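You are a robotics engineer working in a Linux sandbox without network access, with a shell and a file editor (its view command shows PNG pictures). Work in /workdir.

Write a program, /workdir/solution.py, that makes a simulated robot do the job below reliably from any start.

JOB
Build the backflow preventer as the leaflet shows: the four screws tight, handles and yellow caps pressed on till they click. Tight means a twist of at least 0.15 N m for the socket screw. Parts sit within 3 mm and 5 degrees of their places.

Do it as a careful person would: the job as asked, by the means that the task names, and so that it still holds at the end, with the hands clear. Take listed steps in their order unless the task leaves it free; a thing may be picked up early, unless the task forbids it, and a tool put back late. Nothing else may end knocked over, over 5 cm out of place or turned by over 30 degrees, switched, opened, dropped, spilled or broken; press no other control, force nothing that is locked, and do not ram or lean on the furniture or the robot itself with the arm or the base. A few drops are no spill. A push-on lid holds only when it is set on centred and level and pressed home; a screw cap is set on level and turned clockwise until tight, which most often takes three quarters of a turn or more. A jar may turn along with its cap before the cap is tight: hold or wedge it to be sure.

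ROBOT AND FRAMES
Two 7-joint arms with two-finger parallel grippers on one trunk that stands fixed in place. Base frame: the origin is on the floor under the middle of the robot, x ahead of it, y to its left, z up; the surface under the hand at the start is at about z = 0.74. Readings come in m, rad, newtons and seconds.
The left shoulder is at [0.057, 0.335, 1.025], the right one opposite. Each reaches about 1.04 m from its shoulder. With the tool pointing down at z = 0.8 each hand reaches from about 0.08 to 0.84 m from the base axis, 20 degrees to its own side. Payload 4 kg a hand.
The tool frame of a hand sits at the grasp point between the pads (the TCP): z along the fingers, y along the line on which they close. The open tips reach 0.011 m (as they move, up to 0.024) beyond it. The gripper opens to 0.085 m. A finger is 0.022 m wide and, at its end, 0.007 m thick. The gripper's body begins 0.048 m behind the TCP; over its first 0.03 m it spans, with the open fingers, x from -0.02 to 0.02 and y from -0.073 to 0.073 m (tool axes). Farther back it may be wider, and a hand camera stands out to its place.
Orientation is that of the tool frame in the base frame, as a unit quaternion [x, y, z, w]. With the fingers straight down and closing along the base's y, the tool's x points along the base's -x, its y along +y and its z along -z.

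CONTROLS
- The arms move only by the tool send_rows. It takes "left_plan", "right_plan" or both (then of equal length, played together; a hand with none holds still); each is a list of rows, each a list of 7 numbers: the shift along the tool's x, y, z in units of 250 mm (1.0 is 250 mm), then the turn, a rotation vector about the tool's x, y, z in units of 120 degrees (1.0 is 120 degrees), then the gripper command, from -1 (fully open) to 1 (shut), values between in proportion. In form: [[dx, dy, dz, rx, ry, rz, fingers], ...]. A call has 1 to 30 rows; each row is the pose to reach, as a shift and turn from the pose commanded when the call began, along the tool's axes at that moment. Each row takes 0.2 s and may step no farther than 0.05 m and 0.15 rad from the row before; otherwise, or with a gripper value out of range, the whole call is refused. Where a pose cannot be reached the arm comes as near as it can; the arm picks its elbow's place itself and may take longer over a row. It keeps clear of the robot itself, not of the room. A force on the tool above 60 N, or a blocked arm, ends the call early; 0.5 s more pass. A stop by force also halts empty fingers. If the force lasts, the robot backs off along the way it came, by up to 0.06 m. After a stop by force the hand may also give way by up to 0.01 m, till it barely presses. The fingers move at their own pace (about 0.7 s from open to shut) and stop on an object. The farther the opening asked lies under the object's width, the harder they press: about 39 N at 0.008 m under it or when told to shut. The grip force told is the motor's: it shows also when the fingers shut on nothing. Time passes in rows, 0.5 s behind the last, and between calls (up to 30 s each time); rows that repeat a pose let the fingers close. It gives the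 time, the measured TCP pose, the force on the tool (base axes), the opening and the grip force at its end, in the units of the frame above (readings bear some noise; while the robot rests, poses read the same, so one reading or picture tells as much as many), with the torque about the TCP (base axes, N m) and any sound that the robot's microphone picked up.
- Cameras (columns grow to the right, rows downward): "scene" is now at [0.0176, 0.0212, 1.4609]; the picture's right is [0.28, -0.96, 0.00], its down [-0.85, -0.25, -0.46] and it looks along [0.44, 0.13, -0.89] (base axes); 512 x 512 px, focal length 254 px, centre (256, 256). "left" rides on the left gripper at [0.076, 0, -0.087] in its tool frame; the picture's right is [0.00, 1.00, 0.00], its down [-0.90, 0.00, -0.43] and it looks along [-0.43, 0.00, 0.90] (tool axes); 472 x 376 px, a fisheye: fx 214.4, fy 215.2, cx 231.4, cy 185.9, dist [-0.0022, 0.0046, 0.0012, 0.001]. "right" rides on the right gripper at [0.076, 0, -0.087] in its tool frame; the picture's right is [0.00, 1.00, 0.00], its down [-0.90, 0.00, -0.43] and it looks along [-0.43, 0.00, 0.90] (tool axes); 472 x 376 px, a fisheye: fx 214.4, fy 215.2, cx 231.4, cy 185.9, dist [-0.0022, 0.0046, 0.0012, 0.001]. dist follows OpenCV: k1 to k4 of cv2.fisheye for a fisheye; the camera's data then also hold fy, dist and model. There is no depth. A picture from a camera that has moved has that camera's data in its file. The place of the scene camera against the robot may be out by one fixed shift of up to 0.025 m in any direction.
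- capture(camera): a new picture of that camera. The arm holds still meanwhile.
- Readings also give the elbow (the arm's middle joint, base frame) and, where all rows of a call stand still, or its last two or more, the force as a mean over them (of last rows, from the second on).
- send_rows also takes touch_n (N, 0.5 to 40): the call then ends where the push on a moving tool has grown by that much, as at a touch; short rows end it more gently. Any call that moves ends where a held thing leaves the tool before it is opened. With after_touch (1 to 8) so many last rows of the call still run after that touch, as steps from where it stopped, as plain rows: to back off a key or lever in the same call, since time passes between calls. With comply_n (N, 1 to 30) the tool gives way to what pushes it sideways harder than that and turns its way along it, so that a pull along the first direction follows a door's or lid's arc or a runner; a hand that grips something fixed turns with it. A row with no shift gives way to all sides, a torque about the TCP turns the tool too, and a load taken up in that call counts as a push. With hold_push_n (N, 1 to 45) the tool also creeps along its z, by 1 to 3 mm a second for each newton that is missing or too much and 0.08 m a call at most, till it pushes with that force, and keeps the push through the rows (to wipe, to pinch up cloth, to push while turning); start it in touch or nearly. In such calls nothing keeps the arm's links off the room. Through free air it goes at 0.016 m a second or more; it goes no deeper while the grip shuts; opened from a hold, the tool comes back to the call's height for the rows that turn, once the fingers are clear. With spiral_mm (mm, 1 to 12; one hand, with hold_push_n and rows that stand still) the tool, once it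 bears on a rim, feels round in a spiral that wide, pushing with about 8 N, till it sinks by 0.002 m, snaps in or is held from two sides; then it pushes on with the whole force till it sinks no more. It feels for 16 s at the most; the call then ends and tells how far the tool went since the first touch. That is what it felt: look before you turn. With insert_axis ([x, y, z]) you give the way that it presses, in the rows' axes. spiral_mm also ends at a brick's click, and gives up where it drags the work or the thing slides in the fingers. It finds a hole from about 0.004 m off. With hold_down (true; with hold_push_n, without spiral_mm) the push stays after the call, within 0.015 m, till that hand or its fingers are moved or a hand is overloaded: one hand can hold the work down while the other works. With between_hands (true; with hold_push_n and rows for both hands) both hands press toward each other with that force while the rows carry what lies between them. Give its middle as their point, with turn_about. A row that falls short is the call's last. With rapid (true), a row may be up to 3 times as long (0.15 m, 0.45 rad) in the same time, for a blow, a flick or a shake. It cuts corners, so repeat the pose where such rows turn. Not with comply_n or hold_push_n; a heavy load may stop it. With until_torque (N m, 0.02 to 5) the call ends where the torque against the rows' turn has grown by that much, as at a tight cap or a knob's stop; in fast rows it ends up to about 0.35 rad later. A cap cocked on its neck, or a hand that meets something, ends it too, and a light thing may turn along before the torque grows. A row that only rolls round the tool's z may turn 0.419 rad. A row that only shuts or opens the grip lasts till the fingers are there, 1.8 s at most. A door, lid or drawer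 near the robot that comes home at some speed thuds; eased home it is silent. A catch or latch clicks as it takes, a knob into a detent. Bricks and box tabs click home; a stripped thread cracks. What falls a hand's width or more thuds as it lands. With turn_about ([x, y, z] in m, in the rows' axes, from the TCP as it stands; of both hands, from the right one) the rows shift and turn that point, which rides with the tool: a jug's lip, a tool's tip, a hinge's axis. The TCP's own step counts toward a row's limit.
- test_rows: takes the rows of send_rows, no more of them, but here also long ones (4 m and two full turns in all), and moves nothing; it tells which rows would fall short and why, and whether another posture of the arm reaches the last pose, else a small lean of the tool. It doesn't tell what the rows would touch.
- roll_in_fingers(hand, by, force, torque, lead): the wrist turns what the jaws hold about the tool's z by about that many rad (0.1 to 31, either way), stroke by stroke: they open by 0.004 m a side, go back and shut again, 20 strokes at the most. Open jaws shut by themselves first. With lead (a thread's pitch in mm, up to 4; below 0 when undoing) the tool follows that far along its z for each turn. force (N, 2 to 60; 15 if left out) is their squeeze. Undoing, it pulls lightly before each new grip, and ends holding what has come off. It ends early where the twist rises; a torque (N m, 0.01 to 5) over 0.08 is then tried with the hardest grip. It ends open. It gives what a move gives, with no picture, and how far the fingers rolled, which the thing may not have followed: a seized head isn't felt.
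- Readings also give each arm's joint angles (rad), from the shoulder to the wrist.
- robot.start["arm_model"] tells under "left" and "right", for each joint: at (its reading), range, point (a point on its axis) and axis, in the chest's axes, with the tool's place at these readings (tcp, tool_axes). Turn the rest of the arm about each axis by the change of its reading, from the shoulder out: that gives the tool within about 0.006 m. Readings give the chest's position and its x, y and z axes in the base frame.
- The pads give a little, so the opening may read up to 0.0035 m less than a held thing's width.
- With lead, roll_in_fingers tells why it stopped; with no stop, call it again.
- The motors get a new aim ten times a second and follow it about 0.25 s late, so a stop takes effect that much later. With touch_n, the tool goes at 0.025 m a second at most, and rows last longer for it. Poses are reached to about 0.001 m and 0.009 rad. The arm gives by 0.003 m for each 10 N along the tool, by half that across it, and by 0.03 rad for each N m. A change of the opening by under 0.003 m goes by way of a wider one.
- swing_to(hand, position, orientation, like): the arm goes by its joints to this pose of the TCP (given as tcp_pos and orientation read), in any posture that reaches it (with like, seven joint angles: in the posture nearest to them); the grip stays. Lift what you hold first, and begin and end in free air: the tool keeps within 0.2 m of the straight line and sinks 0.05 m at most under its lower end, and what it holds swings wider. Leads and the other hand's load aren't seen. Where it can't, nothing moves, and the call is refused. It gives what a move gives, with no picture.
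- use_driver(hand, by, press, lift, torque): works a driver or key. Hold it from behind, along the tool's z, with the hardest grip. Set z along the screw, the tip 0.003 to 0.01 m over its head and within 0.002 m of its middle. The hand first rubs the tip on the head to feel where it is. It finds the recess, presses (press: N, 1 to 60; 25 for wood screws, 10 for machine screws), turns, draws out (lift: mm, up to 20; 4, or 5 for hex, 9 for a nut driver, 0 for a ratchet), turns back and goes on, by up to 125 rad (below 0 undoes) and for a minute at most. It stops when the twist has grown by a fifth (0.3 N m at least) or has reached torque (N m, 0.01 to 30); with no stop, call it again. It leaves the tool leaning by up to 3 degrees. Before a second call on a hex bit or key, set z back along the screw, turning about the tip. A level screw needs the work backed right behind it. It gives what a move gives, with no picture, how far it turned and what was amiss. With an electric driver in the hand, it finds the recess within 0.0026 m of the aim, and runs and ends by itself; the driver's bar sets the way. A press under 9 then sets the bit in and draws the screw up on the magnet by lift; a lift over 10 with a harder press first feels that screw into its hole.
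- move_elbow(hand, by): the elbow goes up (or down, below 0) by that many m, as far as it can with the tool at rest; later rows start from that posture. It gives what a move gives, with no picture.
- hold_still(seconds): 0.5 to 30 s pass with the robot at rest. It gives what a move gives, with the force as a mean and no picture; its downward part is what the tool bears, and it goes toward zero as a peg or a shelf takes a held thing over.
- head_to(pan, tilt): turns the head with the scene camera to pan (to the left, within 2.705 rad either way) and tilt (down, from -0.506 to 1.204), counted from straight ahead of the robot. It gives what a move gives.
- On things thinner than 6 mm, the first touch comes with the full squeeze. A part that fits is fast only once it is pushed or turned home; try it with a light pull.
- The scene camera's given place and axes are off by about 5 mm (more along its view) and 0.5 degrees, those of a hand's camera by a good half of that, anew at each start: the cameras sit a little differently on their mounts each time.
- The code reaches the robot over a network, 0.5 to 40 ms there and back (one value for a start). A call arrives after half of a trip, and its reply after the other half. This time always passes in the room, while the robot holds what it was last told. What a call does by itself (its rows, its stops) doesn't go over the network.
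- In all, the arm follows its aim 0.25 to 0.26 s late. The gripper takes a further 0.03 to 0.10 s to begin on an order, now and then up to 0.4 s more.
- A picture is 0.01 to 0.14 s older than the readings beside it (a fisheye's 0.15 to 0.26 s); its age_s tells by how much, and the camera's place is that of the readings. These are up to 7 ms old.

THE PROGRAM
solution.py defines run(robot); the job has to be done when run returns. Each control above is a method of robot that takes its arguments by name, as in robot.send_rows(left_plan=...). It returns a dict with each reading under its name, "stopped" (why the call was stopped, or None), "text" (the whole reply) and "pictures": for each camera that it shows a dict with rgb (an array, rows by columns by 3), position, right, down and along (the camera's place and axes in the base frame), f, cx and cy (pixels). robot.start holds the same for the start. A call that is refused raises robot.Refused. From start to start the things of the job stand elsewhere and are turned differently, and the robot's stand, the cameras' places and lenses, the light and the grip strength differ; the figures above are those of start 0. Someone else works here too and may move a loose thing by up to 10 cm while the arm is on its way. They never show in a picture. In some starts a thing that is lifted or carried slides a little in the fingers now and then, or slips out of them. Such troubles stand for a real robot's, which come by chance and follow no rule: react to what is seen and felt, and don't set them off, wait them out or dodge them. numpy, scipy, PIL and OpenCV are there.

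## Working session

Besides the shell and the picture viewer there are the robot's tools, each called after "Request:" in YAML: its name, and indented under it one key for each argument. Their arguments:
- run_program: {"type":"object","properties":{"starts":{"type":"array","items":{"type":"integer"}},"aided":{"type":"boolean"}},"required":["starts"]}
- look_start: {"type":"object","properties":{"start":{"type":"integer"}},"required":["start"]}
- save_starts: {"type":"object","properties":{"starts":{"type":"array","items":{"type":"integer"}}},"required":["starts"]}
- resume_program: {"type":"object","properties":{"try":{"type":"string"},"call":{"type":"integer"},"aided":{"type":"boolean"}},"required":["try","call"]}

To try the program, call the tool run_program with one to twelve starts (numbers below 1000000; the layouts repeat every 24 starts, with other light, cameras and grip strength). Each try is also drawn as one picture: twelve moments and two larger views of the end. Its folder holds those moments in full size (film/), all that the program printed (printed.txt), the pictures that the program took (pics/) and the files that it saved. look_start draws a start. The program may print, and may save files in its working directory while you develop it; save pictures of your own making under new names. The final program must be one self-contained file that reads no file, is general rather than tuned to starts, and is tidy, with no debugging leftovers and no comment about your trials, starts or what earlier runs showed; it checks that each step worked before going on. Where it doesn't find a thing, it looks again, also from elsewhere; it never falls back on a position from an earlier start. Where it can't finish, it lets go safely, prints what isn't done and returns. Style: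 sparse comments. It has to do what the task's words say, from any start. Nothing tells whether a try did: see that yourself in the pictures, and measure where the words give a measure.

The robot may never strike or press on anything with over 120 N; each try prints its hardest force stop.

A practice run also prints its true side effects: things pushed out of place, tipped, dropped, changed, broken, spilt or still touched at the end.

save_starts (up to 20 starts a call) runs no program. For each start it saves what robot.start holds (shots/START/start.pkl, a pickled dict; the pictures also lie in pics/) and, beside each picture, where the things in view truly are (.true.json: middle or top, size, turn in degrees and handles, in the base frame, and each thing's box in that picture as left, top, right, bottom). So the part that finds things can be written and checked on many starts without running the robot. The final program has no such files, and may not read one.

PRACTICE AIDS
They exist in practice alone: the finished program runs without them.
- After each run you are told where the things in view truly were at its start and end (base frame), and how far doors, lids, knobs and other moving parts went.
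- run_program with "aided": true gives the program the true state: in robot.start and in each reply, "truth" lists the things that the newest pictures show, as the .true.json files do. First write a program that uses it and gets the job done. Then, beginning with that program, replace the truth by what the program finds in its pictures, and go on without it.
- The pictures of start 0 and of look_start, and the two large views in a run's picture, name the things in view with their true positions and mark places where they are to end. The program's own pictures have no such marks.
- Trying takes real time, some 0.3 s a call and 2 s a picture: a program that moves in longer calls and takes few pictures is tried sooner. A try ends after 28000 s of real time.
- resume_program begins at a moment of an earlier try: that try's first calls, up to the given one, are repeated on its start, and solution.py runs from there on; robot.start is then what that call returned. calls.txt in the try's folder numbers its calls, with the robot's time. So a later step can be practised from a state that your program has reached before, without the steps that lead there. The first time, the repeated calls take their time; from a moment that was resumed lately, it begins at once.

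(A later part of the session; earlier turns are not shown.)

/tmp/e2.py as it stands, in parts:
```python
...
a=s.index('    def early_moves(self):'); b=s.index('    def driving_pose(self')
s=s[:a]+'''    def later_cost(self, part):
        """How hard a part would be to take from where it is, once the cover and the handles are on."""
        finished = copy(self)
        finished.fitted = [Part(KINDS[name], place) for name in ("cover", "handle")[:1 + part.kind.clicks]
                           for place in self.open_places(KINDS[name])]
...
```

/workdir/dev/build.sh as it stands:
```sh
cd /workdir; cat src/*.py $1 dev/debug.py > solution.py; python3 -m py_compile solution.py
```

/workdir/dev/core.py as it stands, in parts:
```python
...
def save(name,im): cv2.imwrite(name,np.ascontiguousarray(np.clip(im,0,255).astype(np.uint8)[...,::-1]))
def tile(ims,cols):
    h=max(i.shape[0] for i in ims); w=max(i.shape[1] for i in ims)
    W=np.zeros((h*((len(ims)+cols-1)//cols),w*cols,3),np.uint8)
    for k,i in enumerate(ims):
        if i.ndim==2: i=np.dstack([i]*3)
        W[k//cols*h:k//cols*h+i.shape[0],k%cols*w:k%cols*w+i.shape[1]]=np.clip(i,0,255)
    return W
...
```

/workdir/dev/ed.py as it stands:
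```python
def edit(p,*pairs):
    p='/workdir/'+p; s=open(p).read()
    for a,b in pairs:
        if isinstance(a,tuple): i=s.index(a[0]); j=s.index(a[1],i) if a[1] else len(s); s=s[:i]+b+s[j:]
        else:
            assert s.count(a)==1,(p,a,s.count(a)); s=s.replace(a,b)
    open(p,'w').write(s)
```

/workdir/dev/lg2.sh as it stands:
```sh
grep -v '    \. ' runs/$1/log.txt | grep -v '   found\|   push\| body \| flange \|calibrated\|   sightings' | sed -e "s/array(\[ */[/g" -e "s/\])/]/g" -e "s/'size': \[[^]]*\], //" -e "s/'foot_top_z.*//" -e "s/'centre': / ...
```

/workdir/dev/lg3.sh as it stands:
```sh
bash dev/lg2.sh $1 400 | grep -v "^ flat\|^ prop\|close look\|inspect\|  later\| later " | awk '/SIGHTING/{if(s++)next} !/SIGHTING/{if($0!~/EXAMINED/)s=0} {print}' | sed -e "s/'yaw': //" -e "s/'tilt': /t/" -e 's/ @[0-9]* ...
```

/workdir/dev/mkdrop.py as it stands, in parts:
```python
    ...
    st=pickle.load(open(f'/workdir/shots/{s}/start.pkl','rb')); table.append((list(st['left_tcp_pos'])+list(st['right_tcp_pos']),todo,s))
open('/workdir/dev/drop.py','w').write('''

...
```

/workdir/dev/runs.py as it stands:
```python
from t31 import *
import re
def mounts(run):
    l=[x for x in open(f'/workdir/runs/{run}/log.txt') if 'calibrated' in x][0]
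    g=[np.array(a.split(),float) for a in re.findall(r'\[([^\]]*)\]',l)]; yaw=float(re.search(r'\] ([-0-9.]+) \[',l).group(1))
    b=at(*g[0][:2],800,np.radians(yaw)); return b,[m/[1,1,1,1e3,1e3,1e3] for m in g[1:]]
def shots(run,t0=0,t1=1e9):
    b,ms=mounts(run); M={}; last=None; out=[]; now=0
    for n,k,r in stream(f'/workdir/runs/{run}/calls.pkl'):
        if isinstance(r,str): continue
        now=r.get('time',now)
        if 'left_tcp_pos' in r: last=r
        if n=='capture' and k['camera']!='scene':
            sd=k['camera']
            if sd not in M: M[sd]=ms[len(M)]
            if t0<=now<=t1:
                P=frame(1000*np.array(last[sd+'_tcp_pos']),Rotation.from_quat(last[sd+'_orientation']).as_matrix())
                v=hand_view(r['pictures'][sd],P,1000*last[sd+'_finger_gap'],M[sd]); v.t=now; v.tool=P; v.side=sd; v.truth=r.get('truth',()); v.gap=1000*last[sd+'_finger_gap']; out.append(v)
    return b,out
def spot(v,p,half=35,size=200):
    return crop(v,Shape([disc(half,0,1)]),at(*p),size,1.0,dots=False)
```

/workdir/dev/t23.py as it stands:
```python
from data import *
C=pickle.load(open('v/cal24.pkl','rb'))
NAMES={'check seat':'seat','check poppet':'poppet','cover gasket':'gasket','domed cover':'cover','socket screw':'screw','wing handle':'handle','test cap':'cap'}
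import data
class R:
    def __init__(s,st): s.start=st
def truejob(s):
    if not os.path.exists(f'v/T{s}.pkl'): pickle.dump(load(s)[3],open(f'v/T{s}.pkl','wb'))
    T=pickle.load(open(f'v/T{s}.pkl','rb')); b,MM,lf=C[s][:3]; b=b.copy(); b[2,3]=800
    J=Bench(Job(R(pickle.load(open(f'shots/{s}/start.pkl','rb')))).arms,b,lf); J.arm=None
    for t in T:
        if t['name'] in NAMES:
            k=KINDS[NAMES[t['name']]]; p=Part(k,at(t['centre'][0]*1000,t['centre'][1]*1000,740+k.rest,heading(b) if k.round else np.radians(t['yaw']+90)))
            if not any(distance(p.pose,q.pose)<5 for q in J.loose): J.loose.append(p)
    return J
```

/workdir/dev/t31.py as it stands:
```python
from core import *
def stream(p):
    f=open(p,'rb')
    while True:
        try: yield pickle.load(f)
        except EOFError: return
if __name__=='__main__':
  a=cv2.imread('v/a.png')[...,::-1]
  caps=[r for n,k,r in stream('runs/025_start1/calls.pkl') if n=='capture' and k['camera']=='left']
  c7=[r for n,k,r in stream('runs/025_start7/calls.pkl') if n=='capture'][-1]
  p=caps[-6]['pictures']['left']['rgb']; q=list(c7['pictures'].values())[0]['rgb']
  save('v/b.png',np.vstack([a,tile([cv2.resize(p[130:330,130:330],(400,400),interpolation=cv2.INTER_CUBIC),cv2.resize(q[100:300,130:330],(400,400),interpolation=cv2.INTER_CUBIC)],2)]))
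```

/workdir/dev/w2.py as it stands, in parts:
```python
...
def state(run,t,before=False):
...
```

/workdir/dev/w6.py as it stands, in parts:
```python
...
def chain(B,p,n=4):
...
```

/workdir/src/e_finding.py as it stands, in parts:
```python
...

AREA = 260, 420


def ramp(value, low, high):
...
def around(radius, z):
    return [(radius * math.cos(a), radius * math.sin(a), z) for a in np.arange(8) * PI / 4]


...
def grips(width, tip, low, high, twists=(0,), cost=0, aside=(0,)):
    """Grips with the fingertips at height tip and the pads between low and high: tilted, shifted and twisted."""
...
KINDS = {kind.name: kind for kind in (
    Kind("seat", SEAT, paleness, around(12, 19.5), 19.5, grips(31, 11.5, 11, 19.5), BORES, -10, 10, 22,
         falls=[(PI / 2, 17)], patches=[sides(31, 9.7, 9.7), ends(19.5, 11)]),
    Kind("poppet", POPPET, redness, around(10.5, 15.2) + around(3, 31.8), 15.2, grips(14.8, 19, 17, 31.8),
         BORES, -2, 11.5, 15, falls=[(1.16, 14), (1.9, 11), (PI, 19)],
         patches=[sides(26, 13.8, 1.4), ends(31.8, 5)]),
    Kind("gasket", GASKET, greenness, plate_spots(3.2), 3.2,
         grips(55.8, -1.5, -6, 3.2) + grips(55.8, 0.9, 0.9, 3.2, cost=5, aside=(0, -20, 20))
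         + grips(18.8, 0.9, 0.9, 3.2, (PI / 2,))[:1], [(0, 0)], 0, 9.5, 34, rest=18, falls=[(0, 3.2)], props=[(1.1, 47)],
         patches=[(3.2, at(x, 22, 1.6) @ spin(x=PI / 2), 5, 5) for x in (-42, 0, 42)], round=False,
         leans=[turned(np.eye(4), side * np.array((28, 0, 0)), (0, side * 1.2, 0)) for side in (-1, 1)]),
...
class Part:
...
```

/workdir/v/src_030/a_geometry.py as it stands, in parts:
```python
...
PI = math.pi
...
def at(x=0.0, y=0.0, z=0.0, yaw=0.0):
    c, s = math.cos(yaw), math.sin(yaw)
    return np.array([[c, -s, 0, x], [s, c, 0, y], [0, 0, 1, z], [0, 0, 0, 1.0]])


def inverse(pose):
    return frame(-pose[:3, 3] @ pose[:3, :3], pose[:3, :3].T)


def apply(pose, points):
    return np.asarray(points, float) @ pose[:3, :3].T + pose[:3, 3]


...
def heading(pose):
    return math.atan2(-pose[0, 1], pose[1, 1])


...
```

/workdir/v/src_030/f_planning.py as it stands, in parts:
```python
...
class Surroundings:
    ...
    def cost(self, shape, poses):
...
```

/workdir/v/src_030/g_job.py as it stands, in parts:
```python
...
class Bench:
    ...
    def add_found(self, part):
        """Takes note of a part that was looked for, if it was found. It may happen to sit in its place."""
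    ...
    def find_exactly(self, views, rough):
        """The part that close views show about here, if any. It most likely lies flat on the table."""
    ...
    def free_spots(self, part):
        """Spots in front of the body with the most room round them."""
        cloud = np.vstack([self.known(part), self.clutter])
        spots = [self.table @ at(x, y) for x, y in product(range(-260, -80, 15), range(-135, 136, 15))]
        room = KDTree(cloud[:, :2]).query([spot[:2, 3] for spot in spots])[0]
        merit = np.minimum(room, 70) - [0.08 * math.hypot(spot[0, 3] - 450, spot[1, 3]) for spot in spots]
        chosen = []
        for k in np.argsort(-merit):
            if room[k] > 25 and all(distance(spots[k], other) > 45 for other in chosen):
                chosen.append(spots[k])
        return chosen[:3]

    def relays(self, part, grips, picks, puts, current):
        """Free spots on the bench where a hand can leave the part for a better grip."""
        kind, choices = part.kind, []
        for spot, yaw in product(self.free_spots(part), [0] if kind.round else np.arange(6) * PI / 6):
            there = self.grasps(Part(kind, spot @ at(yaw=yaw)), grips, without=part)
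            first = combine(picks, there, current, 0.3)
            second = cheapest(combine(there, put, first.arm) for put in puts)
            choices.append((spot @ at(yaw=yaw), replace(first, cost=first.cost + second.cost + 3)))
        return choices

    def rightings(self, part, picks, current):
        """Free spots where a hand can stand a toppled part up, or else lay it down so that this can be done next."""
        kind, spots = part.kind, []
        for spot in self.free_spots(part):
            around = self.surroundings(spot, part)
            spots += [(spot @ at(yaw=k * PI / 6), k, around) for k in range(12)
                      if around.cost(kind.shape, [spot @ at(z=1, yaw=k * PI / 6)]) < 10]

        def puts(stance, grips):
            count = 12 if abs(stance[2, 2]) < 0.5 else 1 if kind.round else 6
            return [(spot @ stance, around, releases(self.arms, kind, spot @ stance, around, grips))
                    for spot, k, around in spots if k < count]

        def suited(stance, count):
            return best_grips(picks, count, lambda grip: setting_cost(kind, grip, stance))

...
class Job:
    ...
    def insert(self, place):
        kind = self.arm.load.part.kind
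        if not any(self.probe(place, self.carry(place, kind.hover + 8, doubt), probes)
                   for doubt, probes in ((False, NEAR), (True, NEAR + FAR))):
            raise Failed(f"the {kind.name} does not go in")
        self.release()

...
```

```bash
cd /workdir; for k in 15 23; do echo "== $k"; bash dev/lg3.sh 030_start$k 165 | grep -v "ITEM\|SIGHTING" | head -32; done; cat dev/w2.py
```

```text
== 15
 95.7 PLAN gasket right cost 7.5 tilt 0.0 w 56+14 [-123.4 234.4 -42. ] -> [0. 0. 0.] tilt 0.00
 149.8 DROPPED gasket [526.4 14.5 884.5 ]
 150.5 TROUBLE dropped
 234.8 EXAMINED gasket 4 ([483.6 , 68.1, 741.6 ], [0., 0., 1.]) TRUE {[0.484, 0.068, 0.741], -84.0, t180, 
 234.8 PLAN gasket right cost 24.2 tilt 0.5 w 0+0 [-61.4 77.8 -60. ] -> None tilt 0.50
 334.0 EXAMINED gasket 4 ([486.8, 89.1, 741.6 ], [0., 0., 1.]) TRUE {[0.487, 0.089, 0.741], -80.0, t180, 
 334.0 PLAN gasket right cost 24.2 tilt 0.5 w 0+0 [-58.1 98.9 -60. ] -> None tilt 0.50
 430.7 EXAMINED gasket 4 ([487.8, 110.9, 741.6 ], [0., 0., 1.]) TRUE {[0.488, 0.111, 0.741], -80.0, t180, 
 430.7 PLAN gasket right cost 23.5 tilt 0.5 w 0+0 [-57.2 120.6 -60. ] -> None tilt 0.50
 529.4 EXAMINED gasket 4 ([486.3, 130.7, 741.6 ], [0., 0., 1.]) TRUE {[0.486, 0.131, 0.741], -78.0, t180, 
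 529.4 PLAN gasket right cost 11.0 tilt 0.0 w 19+14 [-58.7 140.4 -60. ] -> [0. 0. 0.] tilt 0.00
 577.1 gap 0.0
 580.9 TROUBLE the fingers missed the gasket
 671.6 EXAMINED gasket 4 ([486.3, 130.5 , 741.6 ], [0., 0., 1.]) TRUE {[0.486, 0.131, 0.741], -79.0, t180, 
 671.6 PLAN gasket right cost 13.3 tilt 0.0 w 19+14 [-58.6 140.2 -60. ] -> [0. 0. 0.] tilt 0.00
 717.3 gap 0.1
 720.6 TROUBLE the fingers missed the gasket
 724.5 GAVE UP gasket* the fingers missed the gasket
 724.5 PLAN cover right cost 10.6 tilt 0.5 w 80+14 [-251.6 162.0 -60. ] -> [-260. 120. -32.4] tilt 0.81
 815.6 EXAMINED cover 4 ([307.3, 163.3, 755.5 ], [0., 0., 1.]) TRUE {[0.307, 0.163, 0.756], -58.0, t0, 
 815.6 PLAN cover right cost 2.6 tilt 0.1 w 56+14 [-237.7 173. -60. ] -> [0. 0. 3.] tilt 0.15
 886.9 DONE coverS
== 23
 93.4 PLAN gasket left cost 8.4 tilt 0.0 w 56+14 [-143.1 218.6 -42. ] -> [0. 0. 0.] tilt 0.00
 143.7 DROPPED gasket [418.6 218.7 879.5 ]
 144.4 TROUBLE dropped
 238.1 EXAMINED gasket 4 ([379.5, 181.1, 760.7], [0.3, 0.3, 0.8]) TRUE {[0.378, 0.179, 0.759], -43.0, t140, 
 238.1 PLAN gasket left cost 6.2 tilt 0.5 w 19+14 [-199.2 219.6 -40.6] -> [-260. -45. -60.] tilt 0.00
 288.1 gap 0.0
 291.6 TROUBLE the fingers missed the gasket
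 382.0 EXAMINED gasket 4 ([377.3, 178.6, 760.8], [0.3, 0.3, 0.8]) TRUE {[0.376, 0.177, 0.759], -42.0, t139, 
 382.0 PLAN gasket left cost 12.7 tilt 0.5 w 19+14 [-202.5 219.3 -40.5] -> [-260. -45. -60.] tilt 0.00
 425.8 gap 0.1
 429.2 TROUBLE the fingers missed the gasket
 432.8 GAVE UP gasket* the fingers missed the gasket
 432.8 PLAN cover left cost 1.3 tilt 0.1 w 56+14 [-234.7 206.4 -60. ] -> [0. 0. 3.] tilt 0.15
 441.3 TROUBLE the cover is not where it was
 535.5 EXAMINED cover 4 ([360.5, 141.5, 755.5 ], [0., 0., 1.]) TRUE {[0.361, 0.141, 0.756], -41.0, t0, 
 535.5 PLAN cover left cost 1.3 tilt 0.1 w 56+14 [-239.8 205. -60. ] -> [0. 0. 3.] tilt 0.15
 583.3 TROUBLE something is in the hand's way
 676.1 EXAMINED cover 4 ([358.0, 140.0, 755.5 ], [0., 0., 1.]) TRUE {[0.358, 0.1, 0.756], -41.0, t0, 
 676.1 PLAN cover left cost 7.3 tilt 0.1 w 56+14 [-242.7 205.7 -60. ] -> [0. 0. 3.] tilt 0.15
 723.9 TROUBLE something is in the hand's way
 728.0 GAVE UP cover* something is in the hand's way
 728.0 PLAN screw left cost 0.0 tilt 0.0 w 13+14 [-164.4 34.8 -60. ] -> [-18. -58. -1.] tilt 0.00
 744.2 DROPPED screw [703.2 112.5 828.4 ]
 745.0 TROUBLE dropped
 842.2 EXAMINED screw 4 ([594.0, 68.3, 744.9 ], [-0.9, -0.3, 0.1]) TRUE {[0.593, 0.068, 0.745], -65.0, t83, 
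 842.2 PLAN screw left cost 10.1 tilt 0.6 w 13+14 [-111.8 -19.2 -57.0] -> [-170. 75. -60.] tilt 0.79
 942.8 EXAMINED screw 4 ([501.6, 98.5, 756.5 ], [0., 0., 1.]) TRUE {[0.502, 0.099, 0.756], -133.0, t0, 
 942.8 PLAN screw left cost 0.1 tilt 0.0 w 13+14 [-238.7 -119.6 -60. ] -> [18. 58. -1.] tilt 0.00
1004.4 DONE screw*
# cache the survey result of a run
from runs import *
from t23 import R
import os
def survey(run):
    f=f'/workdir/cache/{run}.pkl'; b,ms=mounts(run); st=next(stream(f'/workdir/runs/{run}/calls.pkl'))[2]
    t0=float([x for x in open(f'/workdir/runs/{run}/log.txt') if 'calibrated' in x][0].split()[0])
    if not os.path.exists(f):
        V=shots(run,0,t0+0.1)[1]; V=V[:15]+V[-1:]
        lf=find_leaflet(V[3:8],b); B=Bench(Job(R(st)).arms,b,lf)
        for l in open(f'/workdir/runs/{run}/log.txt'):
            m=re.search(r'found (.*) [-0-9.]+ \[(.*)\] (-?\d+)',l)
            if m and float(l.split()[0])<=t0+0.1: B.loose.append(Part(KINDS.get(m.group(1),BLOCK),at(*map(float,m.group(2).split()),np.radians(float(m.group(3))))))
        B.map_clutter(V); pickle.dump((lf,[(p.kind.name,p.pose) for p in B.loose],B.clutter,B.unseen),open(f,'wb'))
    lf,loose,cl,un=pickle.load(open(f,'rb')); B=Bench(Job(R(st)).arms,b,lf)
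    B.loose=[Part(KINDS.get(n,BLOCK),p) for n,p in loose]; B.clutter,B.unseen=cl,un; B.t0=t0
    return B
def state(run,t,before=False):
    B=survey(run); cur=None; b=B.body
    if before: B.before=[v.without([p.placed for p in B.loose]) for v in shots(run,0,B.t0)[1][:8]]
    for l in open(f'/workdir/runs/{run}/log.txt'):
        if not l.strip() or not re.match(r' *[0-9.]+ #',l) or float(l.split()[0])>=t-0.01: continue
        m=re.search(r'PLAN (\w+) .*\+\d+ \[(.*)\] -> (\[(.*)\]|None)',l)
        if m:
            src=b@at(*map(float,m.group(2).split())); B.loose=[p for p in B.loose if not(p.kind.name==m.group(1) and distance(p.pose,src)<8)]
            if m.group(4): cur=Part(KINDS[m.group(1)],b@at(*map(float,m.group(4).split())))
        if ' DONE' in l and cur: B.fitted.append(cur); cur=None
    return B
if __name__=='__main__':
    os.makedirs('/workdir/cache',exist_ok=True)
    for r in sys.argv[1:]: B=survey(r); print(r,len(B.loose),len(B.clutter),flush=True)
```

```bash
cd /workdir; export OMP_NUM_THREADS=1 OPENBLAS_NUM_THREADS=1; cat > dev/c13.py <<'E'
from runs import *
ims=[]
for run,t0,t1,p in (('030_start15',175,236,(483,68,742)),('030_start23',170,240,(380,180,760))):
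    b,V=shots(run,t0,t1)
    for v in V[-5:-1]: ims.append(spot(v,p,110,340))
save('v/a.png',tile(ims,4))
E
timeout 300 python3 dev/c13.py; awk '$1>565 && $1<582' runs/030_start15/log.txt | cut -c1-150;  awk '$1>270 && $1<292' runs/030_start23/log.txt | cut -c1-150
```

```text
 566.6 #188     . send_rows r 20  [483.6 131.7 916.6] gap 32.6 grip 0.0 F [0.8, -0.4, 0.1] T [-0.02, 0.02, 0.0] q [ 0.84  0.89  0.06  0.88 -0.06  1.41
 567.5 #189     . send_rows r 2  [486.2 131.4 914.6] gap 32.6 grip 0.1 F [-0.4, 0.2, 0.9] T [-0.04, -0.01, -0.01] q [ 0.87  0.87  0.11  0.94 -0.09  1.
 572.5 #190     . send_rows r 11 {'touch_n': 7} [486.3 129.8 814. ] gap 32.6 grip 0.1 F [0.2, 0.0, -0.5] T [0.0, 0.03, -0.02] q [ 0.88  0.97  0.13  1.
 575.0 #191     . send_rows r 10 {'touch_n': 5} [486.5 130.2 766.4] gap 32.6 grip 0.1 F [-0.1, 1.0, -0.2] T [0.01, 0.02, -0.05] q [ 0.87  1.03  0.12  
 575.8 #192     . send_rows r 1  [485.5 130.5 764.1] gap 32.6 grip 0.1 F [0.5, 0.7, -0.1] T [-0.02, 0.01, 0.01] q [ 0.87  1.03  0.12  1.11 -0.12  1.01
 577.1 #193     . send_rows r 1  [486.  131.2 766.8] gap 0.0 grip 13.0 F [-0.7, -1.8, 4.0] T [-0.02, 0.06, 0.01] q [ 0.87  1.03  0.12  1.1  -0.12  1.0
 577.1 #193    gap 0.0
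 578.5 #194     . send_rows r 1  [485.8 131.  766.7] gap 32.6 grip 0.1 F [-0.6, -0.1, 0.1] T [0.0, 0.0, 0.01] q [ 0.88  1.03  0.12  1.1  -0.12  1.01 -
 580.9 #195     . send_rows r 9  [485.4 130.4 811.8] gap 32.6 grip 0.1 F [-0.3, 0.5, -0.2] T [-0.01, -0.02, -0.02] q [ 0.88  0.97  0.13  1.07 -0.11  1
 580.9 #195 TROUBLE the fingers missed the gasket @2561
 581.9 #196     . hold_still r 0 {'seconds': 0.5} [485.3 130.4 811.8] gap 32.6 grip 0.0 F [-0.3, -0.3, 0.2] T [0.0, 0.0, 0.02] q [ 0.88  0.97  0.13  1
 276.4 #105     . send_rows l 6  [369.9 204.9 915.1] gap 32.7 grip 0.1 F [0.1, -0.5, -0.1] T [0.06, -0.03, 0.02] q [ 0.11  0.21  0.06  2.18 -0.52  0.7
 278.4 #106     . send_rows l 7  [405.  207.  914.8] gap 32.7 grip 0.1 F [0.6, 0.0, -0.8] T [-0.04, 0.04, 0.01] q [-0.01  0.53 -0.05  1.75 -0.38  1.24
 282.9 #107     . send_rows l 10 {'touch_n': 7} [404.3 207.6 824.2] gap 32.7 grip 0.2 F [-1.0, 0.3, 0.2] T [-0.02, -0.03, 0.02] q [-0.02  0.69 -0.06  
 285.5 #108     . send_rows l 10 {'touch_n': 5} [386.5 189.5 780.9] gap 32.7 grip 0.0 F [0.1, -0.1, -0.1] T [-0.01, -0.03, -0.03] q [-0.01  0.76 -0.1 
 286.2 #109     . send_rows l 1  [388. 190. 781.] gap 32.7 grip 0.1 F [0.9, 0.0, 0.7] T [0.02, 0.02, 0.01] q [-0.01  0.76 -0.1   1.91 -0.43  0.85 -0.5
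 286.9 #110     . send_rows l 1  [387.9 189.9 780.8] gap 32.7 grip 0.1 F [0.1, 0.0, 0.2] T [-0.02, -0.02, 0.03] q [-0.01  0.76 -0.1   1.91 -0.43  0.85
 288.1 #111     . send_rows l 1  [387.9 189.9 780.8] gap 0.0 grip 32.4 F [-0.3, -1.4, 1.0] T [0.03, 0.0, 0.01] q [-0.01  0.76 -0.1   1.91 -0.43  0.85 
 288.1 #111    gap 0.0
 289.2 #112     . send_rows l 1  [387.9 190.  780.9] gap 32.8 grip 0.0 F [0.9, 0.3, 0.2] T [0.02, 0.0, 0.01] q [-0.01  0.76 -0.1   1.91 -0.43  0.85 -0
 291.6 #113     . send_rows l 9  [403.7 206.6 823.9] gap 32.8 grip 0.0 F [-0.4, -0.3, -0.6] T [-0.04, -0.01, 0.0] q [-0.03  0.69 -0.08  1.84 -0.4   1.
 291.6 #113 TROUBLE the fingers missed the gasket @1240
```

View /workdir/v/a.png

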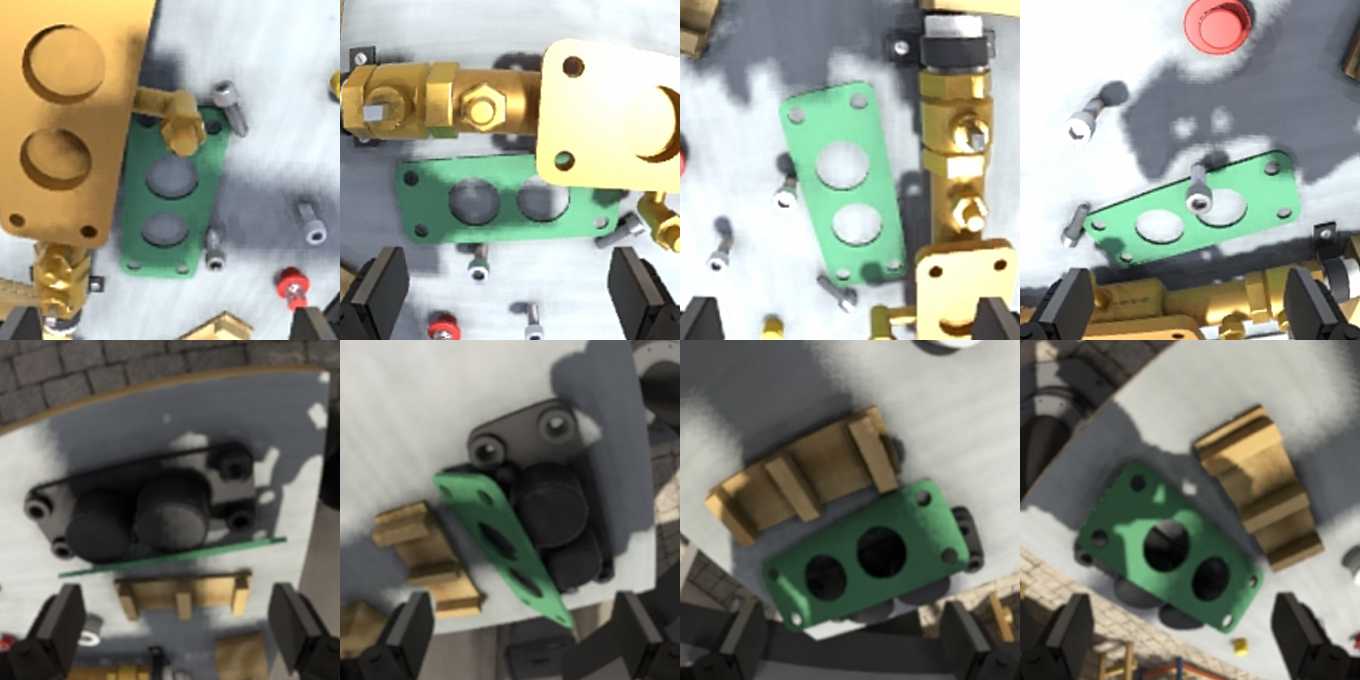

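```bash
cd /workdir; export OMP_NUM_THREADS=1 OPENBLAS_NUM_THREADS=1; cat > /tmp/e1.py <<'E'
import sys; sys.path.insert(0,'/workdir/dev')
from ed import edit
edit('/workdir/src/e_finding.py',
('''         grips(55.8, -1.5, -6, 3.2) + grips(55.8, 0.9, 0.9, 3.2, cost=5, aside=(0, -20, 20))
         + grips(18.8, 0.9, 0.9, 3.2, (PI / 2,))[:1], [(0, 0)], 0, 9.5, 34, rest=18, falls=[(0, 3.2)], props=[(1.1, 47)],
''','''         grips(55.8, -1.5, -6, 3.2) + grips(55.8, 0.9, 0.9, 3.2, cost=5, aside=(0, -20, 20, -42, 42)),
         [(0, 0)], 0, 9.5, 34, rest=18, falls=[(0, 3.2)], props=[(1.1, 47)],
'''),
("AREA = 260, 420\n","AREA = 260, 420\nTABLE_EDGE = -300   # from the body\n"))
edit('/workdir/src/g_job.py',
("product(range(-260, -80, 15), range(-135, 136, 15))","product(range(TABLE_EDGE + 55, -80, 15), range(-135, 136, 15))"),
('''    def relays(self, part, grips, picks, puts, current):''','''    def on_table(self, kind, pose):
        return apply(inverse(self.body) @ pose, kind.shape.hull)[:, 0].min() > TABLE_EDGE + 22

    def relays(self, part, grips, picks, puts, current):'''),
('''            choices.append((spot @ at(yaw=yaw), replace(first, cost=first.cost + second.cost + 3)))
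        return choices
''','''            choices.append((spot @ at(yaw=yaw), replace(first, cost=first.cost + second.cost + 3)))
        return [choice for choice in choices if self.on_table(kind, choice[0])]
'''),
('''            spots += [(spot @ at(yaw=k * PI / 6), k, around) for k in range(12)
                      if around.cost(kind.shape, [spot @ at(z=1, yaw=k * PI / 6)]) < 10]
''','''            spots += [(pose, k, around) for k, pose in enumerate(spot @ at(yaw=k * PI / 6) for k in range(12))
                      if self.on_table(kind, pose) and around.cost(kind.shape, [pose @ at(z=1)]) < 10]
'''))
E
python3 /tmp/e1.py; bash dev/build.sh; cat dev/c10.py; cat dev/k7.py | head -50
```

```text
from w6 import *
run='029_start6'; B=state(run,141,True); K=KINDS['gasket']; B.mishap=np.array([440,173,851.])
t0=time.time(); F=B.find_lost(shots(run,141,168.5)[1][:8],K)
for p in F[:3]: print('%.2f/%.0f'%(p.score,p.weight),p.middle.round(),p.pose[:3,2],time.time()-t0,flush=True)
VERB[0]=1; V=shots(run,170,239.65)[1][:4]
p=B.find_exactly(V,F[0]); print(p.middle,p.pose[:3,2],p.pose[:3,1],time.time()-t0,flush=True)
save('v/a.png',tile([crop(v,K.shape,p.pose,300) for v in V],4)); pickle.dump(p.pose,open('v/gp.pkl','wb'))
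VERB[0]=0; B.add_found(p); print(len(K.side_grips),chain(B,p),flush=True)
from w6 import *
run='028_start42'; B=state(run,311,True); K=KINDS['cover']
B.fitted=[Part(KINDS[n],p) for n in ('seat','poppet','gasket') for p in B.open_places(KINDS[n])]
B.mishap=np.array([466,202,876.])
if sys.argv[1]=='see':
    t0=time.time(); F=B.find_lost(shots(run,311,337)[1][:8],K)
    for p in F[:3]: print('%.2f/%.0f'%(p.score,p.weight),p.middle.round(),p.pose[:3,2],time.time()-t0,flush=True)
    VERB[0]=1; V=shots(run,340,406.05)[1][:4]; print([v.t for v in V])
    p=B.find_exactly(V,F[0]); print(p.middle,p.pose[:3,2],np.degrees(heading(p.pose)),time.time()-t0,flush=True)
    VERB[0]=0; B.add_found(p); print(chain(B,p),flush=True)
else:
    print(len(K.side_grips),[len(righting_step(K,f)[1]) for f in (1,2)],[(g.width,round(g.cost)) for f in (1,2) for g in righting_step(K,f)[1][:3]],flush=True)
    L=list(B.loose)
    for fall,x,y,yaw in ((1,430,60,0.3),(2,430,60,0.0),(2,430,60,1.57),(1,400,200,1.6),(2,480,-30,0.8),(1,480,-30,2.5)):
        p=Part(K,at(x,y,740,yaw)@K.stances[fall][0],True); B.loose=[q for q in L if KDTree(p.points[:,:2]).query(q.middle[:2])[0]>25]; B.add_found(p)
        print(fall,x,y,yaw,chain(B,p),flush=True)Traceback (most recent call last):
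  File "/tmp/e1.py", line 3, in <module>
    edit('/workdir/src/e_finding.py',
    ~~~~^^^^^^^^^^^^^^^^^^^^^^^^^^^^^
    ('''         grips(55.8, -1.5, -6, 3.2) + grips(55.8, 0.9, 0.9, 3.2, cost=5, aside=(0, -20, 20))
    ^^^^^^^^^^^^^^^^^^^^^^^^^^^^^^^^^^^^^^^^^^^^^^^^^^^^^^^^^^^^^^^^^^^^^^^^^^^^^^^^^^^^^^^^^^^^^^^^
    ...<3 lines>...
    '''),
    ^^^^^
    ("AREA = 260, 420\n","AREA = 260, 420\nTABLE_EDGE = -300   # from the body\n"))
    ^^^^^^^^^^^^^^^^^^^^^^^^^^^^^^^^^^^^^^^^^^^^^^^^^^^^^^^^^^^^^^^^^^^^^^^^^^^^^^^
  File "/workdir/dev/ed.py", line 2, in edit
    p='/workdir/'+p; s=open(p).read()
                       ~~~~^^^
FileNotFoundError: [Errno 2] No such file or directory: '/workdir//workdir/src/e_finding.py'
```

```bash
cd /workdir; export OMP_NUM_THREADS=1 OPENBLAS_NUM_THREADS=1; sed -i "s#'/workdir/src/#'src/#" /tmp/e1.py; python3 /tmp/e1.py; bash dev/build.sh; cat dev/w6.py; head -20 dev/t31.py | cut -c1-200
```

```text
from w2 import *
def posed(K,m,ax,yaw=0):
    ax=np.array(ax,float); ax/=np.linalg.norm(ax)
    return Part(K,at(*m,math.atan2(ax[1],ax[0]) if abs(ax[2])<0.999 else yaw)@spin(y=math.acos(ax[2]))@frame(-K.middle),True)
CASES=[(1,447,'poppet',(375.1,92.1,751.7),(-0.79,-0.51,-0.32)),(0,518,'poppet',(233.5,-68.3,751.7),(-0.79,0.49,-0.32)),(2,561,'handle',(640,68.9,748.3),(-0.68,-0.73,0)),(4,441,'handle',(470.6,-10.9,748.3),(1,0.06,0)),
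 (5,404,'cap',(438.4,29,748),(0.33,-0.94,0)),(5,842,'cap',(576,74,748),(0.45,-0.89,0)),(1,229,'seat',(545,111,807),(0.1,-1,0.05)),(7,880,'screw',(515,151,745.6),(0.75,0.66,0.12)),
 (6,243,'gasket',(483.2,84.1,801.6),(0,0,1),np.radians(-11)),(8,241,'gasket',(370.9,230.8,757.7),(-0.08,0,1)),(3,254,'poppet',(381,172,755.9),(0,0,-1)),(2,183,'cap',(683,34,747.8),(0,0,-1)),
 (5,233,'handle',(420.8,-88.4,749.15),(0,0,-1)),(7,432,'screw',(525,183,756.5),(0,0,-1))]
def case(i):
    s,t,k,m,ax,*y=CASES[i]; B=state(f'027_start{s}',t); K=KINDS[k]; p=posed(K,m,ax,*y); B.loose=[q for q in B.loose if q.kind is not K or np.linalg.norm(q.middle-p.middle)>15]; B.add_found(p); return B,p
def chain(B,p,n=4):
    K=p.kind; out=[]; B.loose=[q for q in B.loose if q is p or q.kind is not K or not p.upright]
    for _ in range(n):
        t0=time.time()
        try: q,place,o=B.plan(K,None)
        except Failed as e: out.append('FAIL'); break
        B.loose.remove(q)
        sg=lambda P: np.degrees(lean(P))*-np.sign(P[2,0])
        out.append('%s %.0f %s w%.0f %.0f>%.0f (%.0fs)'%('drag' if place is None else 'fit' if place[2,3]>780 and place[2,2]>0.99 else 'stand' if place[2,2]>0.99 else 'lean' if K.leans and place[2,2]>0.4 else 'lay',o.cost,o.arm.side[0],o.width,sg(o.grasp),sg(o.release),time.time()-t0))
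        if place is None: p=Part(K,shifted(q.pose,(o.release-o.grasp)[:3,3]),True)
        elif out[-1][:3] in ('fit','lea') or place[2,2]>0.99 and K.patches: break
        else: p=Part(K,shifted(place,(740-K.shape.lowest(place))*UP),True)
        B.add_found(p)
    return ' | '.join(out)
if __name__=='__main__':
  for i in map(int,sys.argv[1:]):
    B,p=case(i); print(i,CASES[i][2],'%.2f'%p.pose[2,2],(inverse(B.body)@p.pose)[:3,3].round(),len(p.kind.side_grips),chain(B,p),flush=True)
from core import *
def stream(p):
    f=open(p,'rb')
    while True:
        try: yield pickle.load(f)
        except EOFError: return
if __name__=='__main__':
  a=cv2.imread('v/a.png')[...,::-1]
  caps=[r for n,k,r in stream('runs/025_start1/calls.pkl') if n=='capture' and k['camera']=='left']
  c7=[r for n,k,r in stream('runs/025_start7/calls.pkl') if n=='capture'][-1]
  p=caps[-6]['pictures']['left']['rgb']; q=list(c7['pictures'].values())[0]['rgb']
  save('v/b.png',np.vstack([a,tile([cv2.resize(p[130:330,130:330],(400,400),interpolation=cv2.INTER_CUBIC),cv2.resize(q[100:300,130:330],(400,400),interpolation=cv2.INTER_CUBIC)],2)]))
```

```bash
cd /workdir; export OMP_NUM_THREADS=1 OPENBLAS_NUM_THREADS=1; cat > dev/c14.py <<'E'
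from w6 import *
K=KINDS['gasket']
if sys.argv[1]=='15':
    for m,yaw in (((483.6,68.1,741.6),-84),((486.3,130.7,741.6),-78)):
        B=state('030_start15',160); p=Part(K,at(*m[:2],740,np.radians(yaw+90)),True); B.add_found(p)
        print((inverse(B.body)@p.pose)[:3,3],np.degrees(heading(inverse(B.body)@p.pose)),chain(B,p,5),flush=True)
else:
    run='030_start23'; B=state(run,160); V=shots(run,170,238.2)[1][:4]
    p=B.find_exactly(V,Part(K,at(379,181,755))); print(p.middle,p.pose[:3,2],p.pose[:3,1]); B.add_found(p); print(chain(B,p),flush=True)
E
(timeout 550 python3 dev/c14.py 15 > /tmp/o15 2>&1 &) ; timeout 550 python3 dev/c14.py 23; sleep 20; cat /tmp/o15
```

```text
[379.18 180.23 760.81] [0.34 0.34 0.87] [-0.74  0.68  0.02]
stand 12 l w56 29>0 (3s)
[-61.42  77.84 -60.  ] 6.0200000000000005 drag 24 r w0 -29>-29 (3s) | drag 24 r w0 -29>-29 (4s) | drag 23 r w0 -29>-29 (4s) | fit 20 l w56 26>26 (1s)
[-58.74 140.44 -60.  ] 12.020000000000001 fit 30 l w56 -26>-26 (2s)
```

```bash
cd /workdir; bash dev/build.sh; cat dev/debug.py; python3 dev/undef.py | grep -v "UNDEF top\|unused local\|attr?" | head; rm -rf v/src_031; cp -r src v/src_031
```

```text
import pickle, time, traceback, builtins
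np.set_printoptions(precision=2, suppress=True, linewidth=170)
_LOGF = open('log.txt', 'w')
_CLOCK = [0.0, 0]; _T0 = time.time()
def log(*a):
    builtins.print('%6.1f #%d' % tuple(_CLOCK), *a, *['@%d' % (time.time() - _T0)] * (a[0] in ('PLAN', 'SIGHTING', 'EXAMINED', 'TROUBLE', 'HEAD', 'KEY')), file=_LOGF, flush=True)
def extra(rep):
    return ' | '.join(l for l in rep['text'].split('\n') if l and not l.startswith(('time','left_','right_','chest','head','left joints','right joints')))
class Spy:
    def __init__(s, robot):
        s.r = robot; s.start = robot.start; s.Refused = robot.Refused; s.f = open('calls.pkl', 'wb')
        pickle.dump(('start', {}, robot.start), s.f)
    def __getattr__(s, name):
        def call(**kw):
            try: rep = getattr(s.r, name)(**kw)
            except s.Refused as e:
                log('REFUSED', name, e); pickle.dump((name, kw, str(e)), s.f); s.f.flush(); raise
            _CLOCK[0] = rep.get('time', _CLOCK[0]); _CLOCK[1] += 1
            pickle.dump((name, kw, rep), s.f); s.f.flush()
            if name != 'capture':
                side = kw.get('hand') or ('left' if 'left_plan' in kw else 'right')
                if side + '_tcp_pos' in rep:
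                    opts = {k: v for k, v in kw.items() if 'plan' not in k and k not in ('hand', 'position', 'orientation', 'like')}
                    log('    .', name, side[0], len(kw.get(side + '_plan', ())), opts or '', np.array(rep[side + '_tcp_pos']) * 1000, 'gap %.1f' % (rep[side + '_finger_gap'] * 1000),
                        'grip', rep[side + '_grip_force'], 'F', rep[side + '_ft_force'], 'T', rep[side + '_ft_torque'], 'q', np.array(rep[side + '_joint angles']), extra(rep)[:600])
            else: log('    . capture', kw['camera'])
            return rep
        return call
_run = run
def run(robot):
    try: _run(Spy(robot))
    except BaseException:
        log(traceback.format_exc()); raise
def true_screw(job, screw):
    rep = job.robot.capture(camera=job.arm.side)
    for t in rep.get('truth', ()):
        if t['name'] == 'socket screw' and np.linalg.norm(np.array(t['centre'][:2]) * 1000 - screw.pose[:2, 3]) < 8:
            return t['yaw'], t['centre'][2]
_NAMES = {'check seat':'seat','check poppet':'poppet','cover gasket':'gasket','domed cover':'cover','socket screw':'screw','wing handle':'handle','test cap':'cap'}
def truth(job, rough):
    rep = job.robot.capture(camera=job.arm.side)
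    ts = [t for t in rep.get('truth', ()) if _NAMES.get(t['name']) == rough.kind.name]
    t = min(ts, key=lambda t: np.linalg.norm(np.array(t['centre']) * 1000 - rough.middle), default=None)
    return t and 'TRUE %s' % {k: v for k, v in t.items() if k not in ('name', 'box', 'handles')}
unused global _
```

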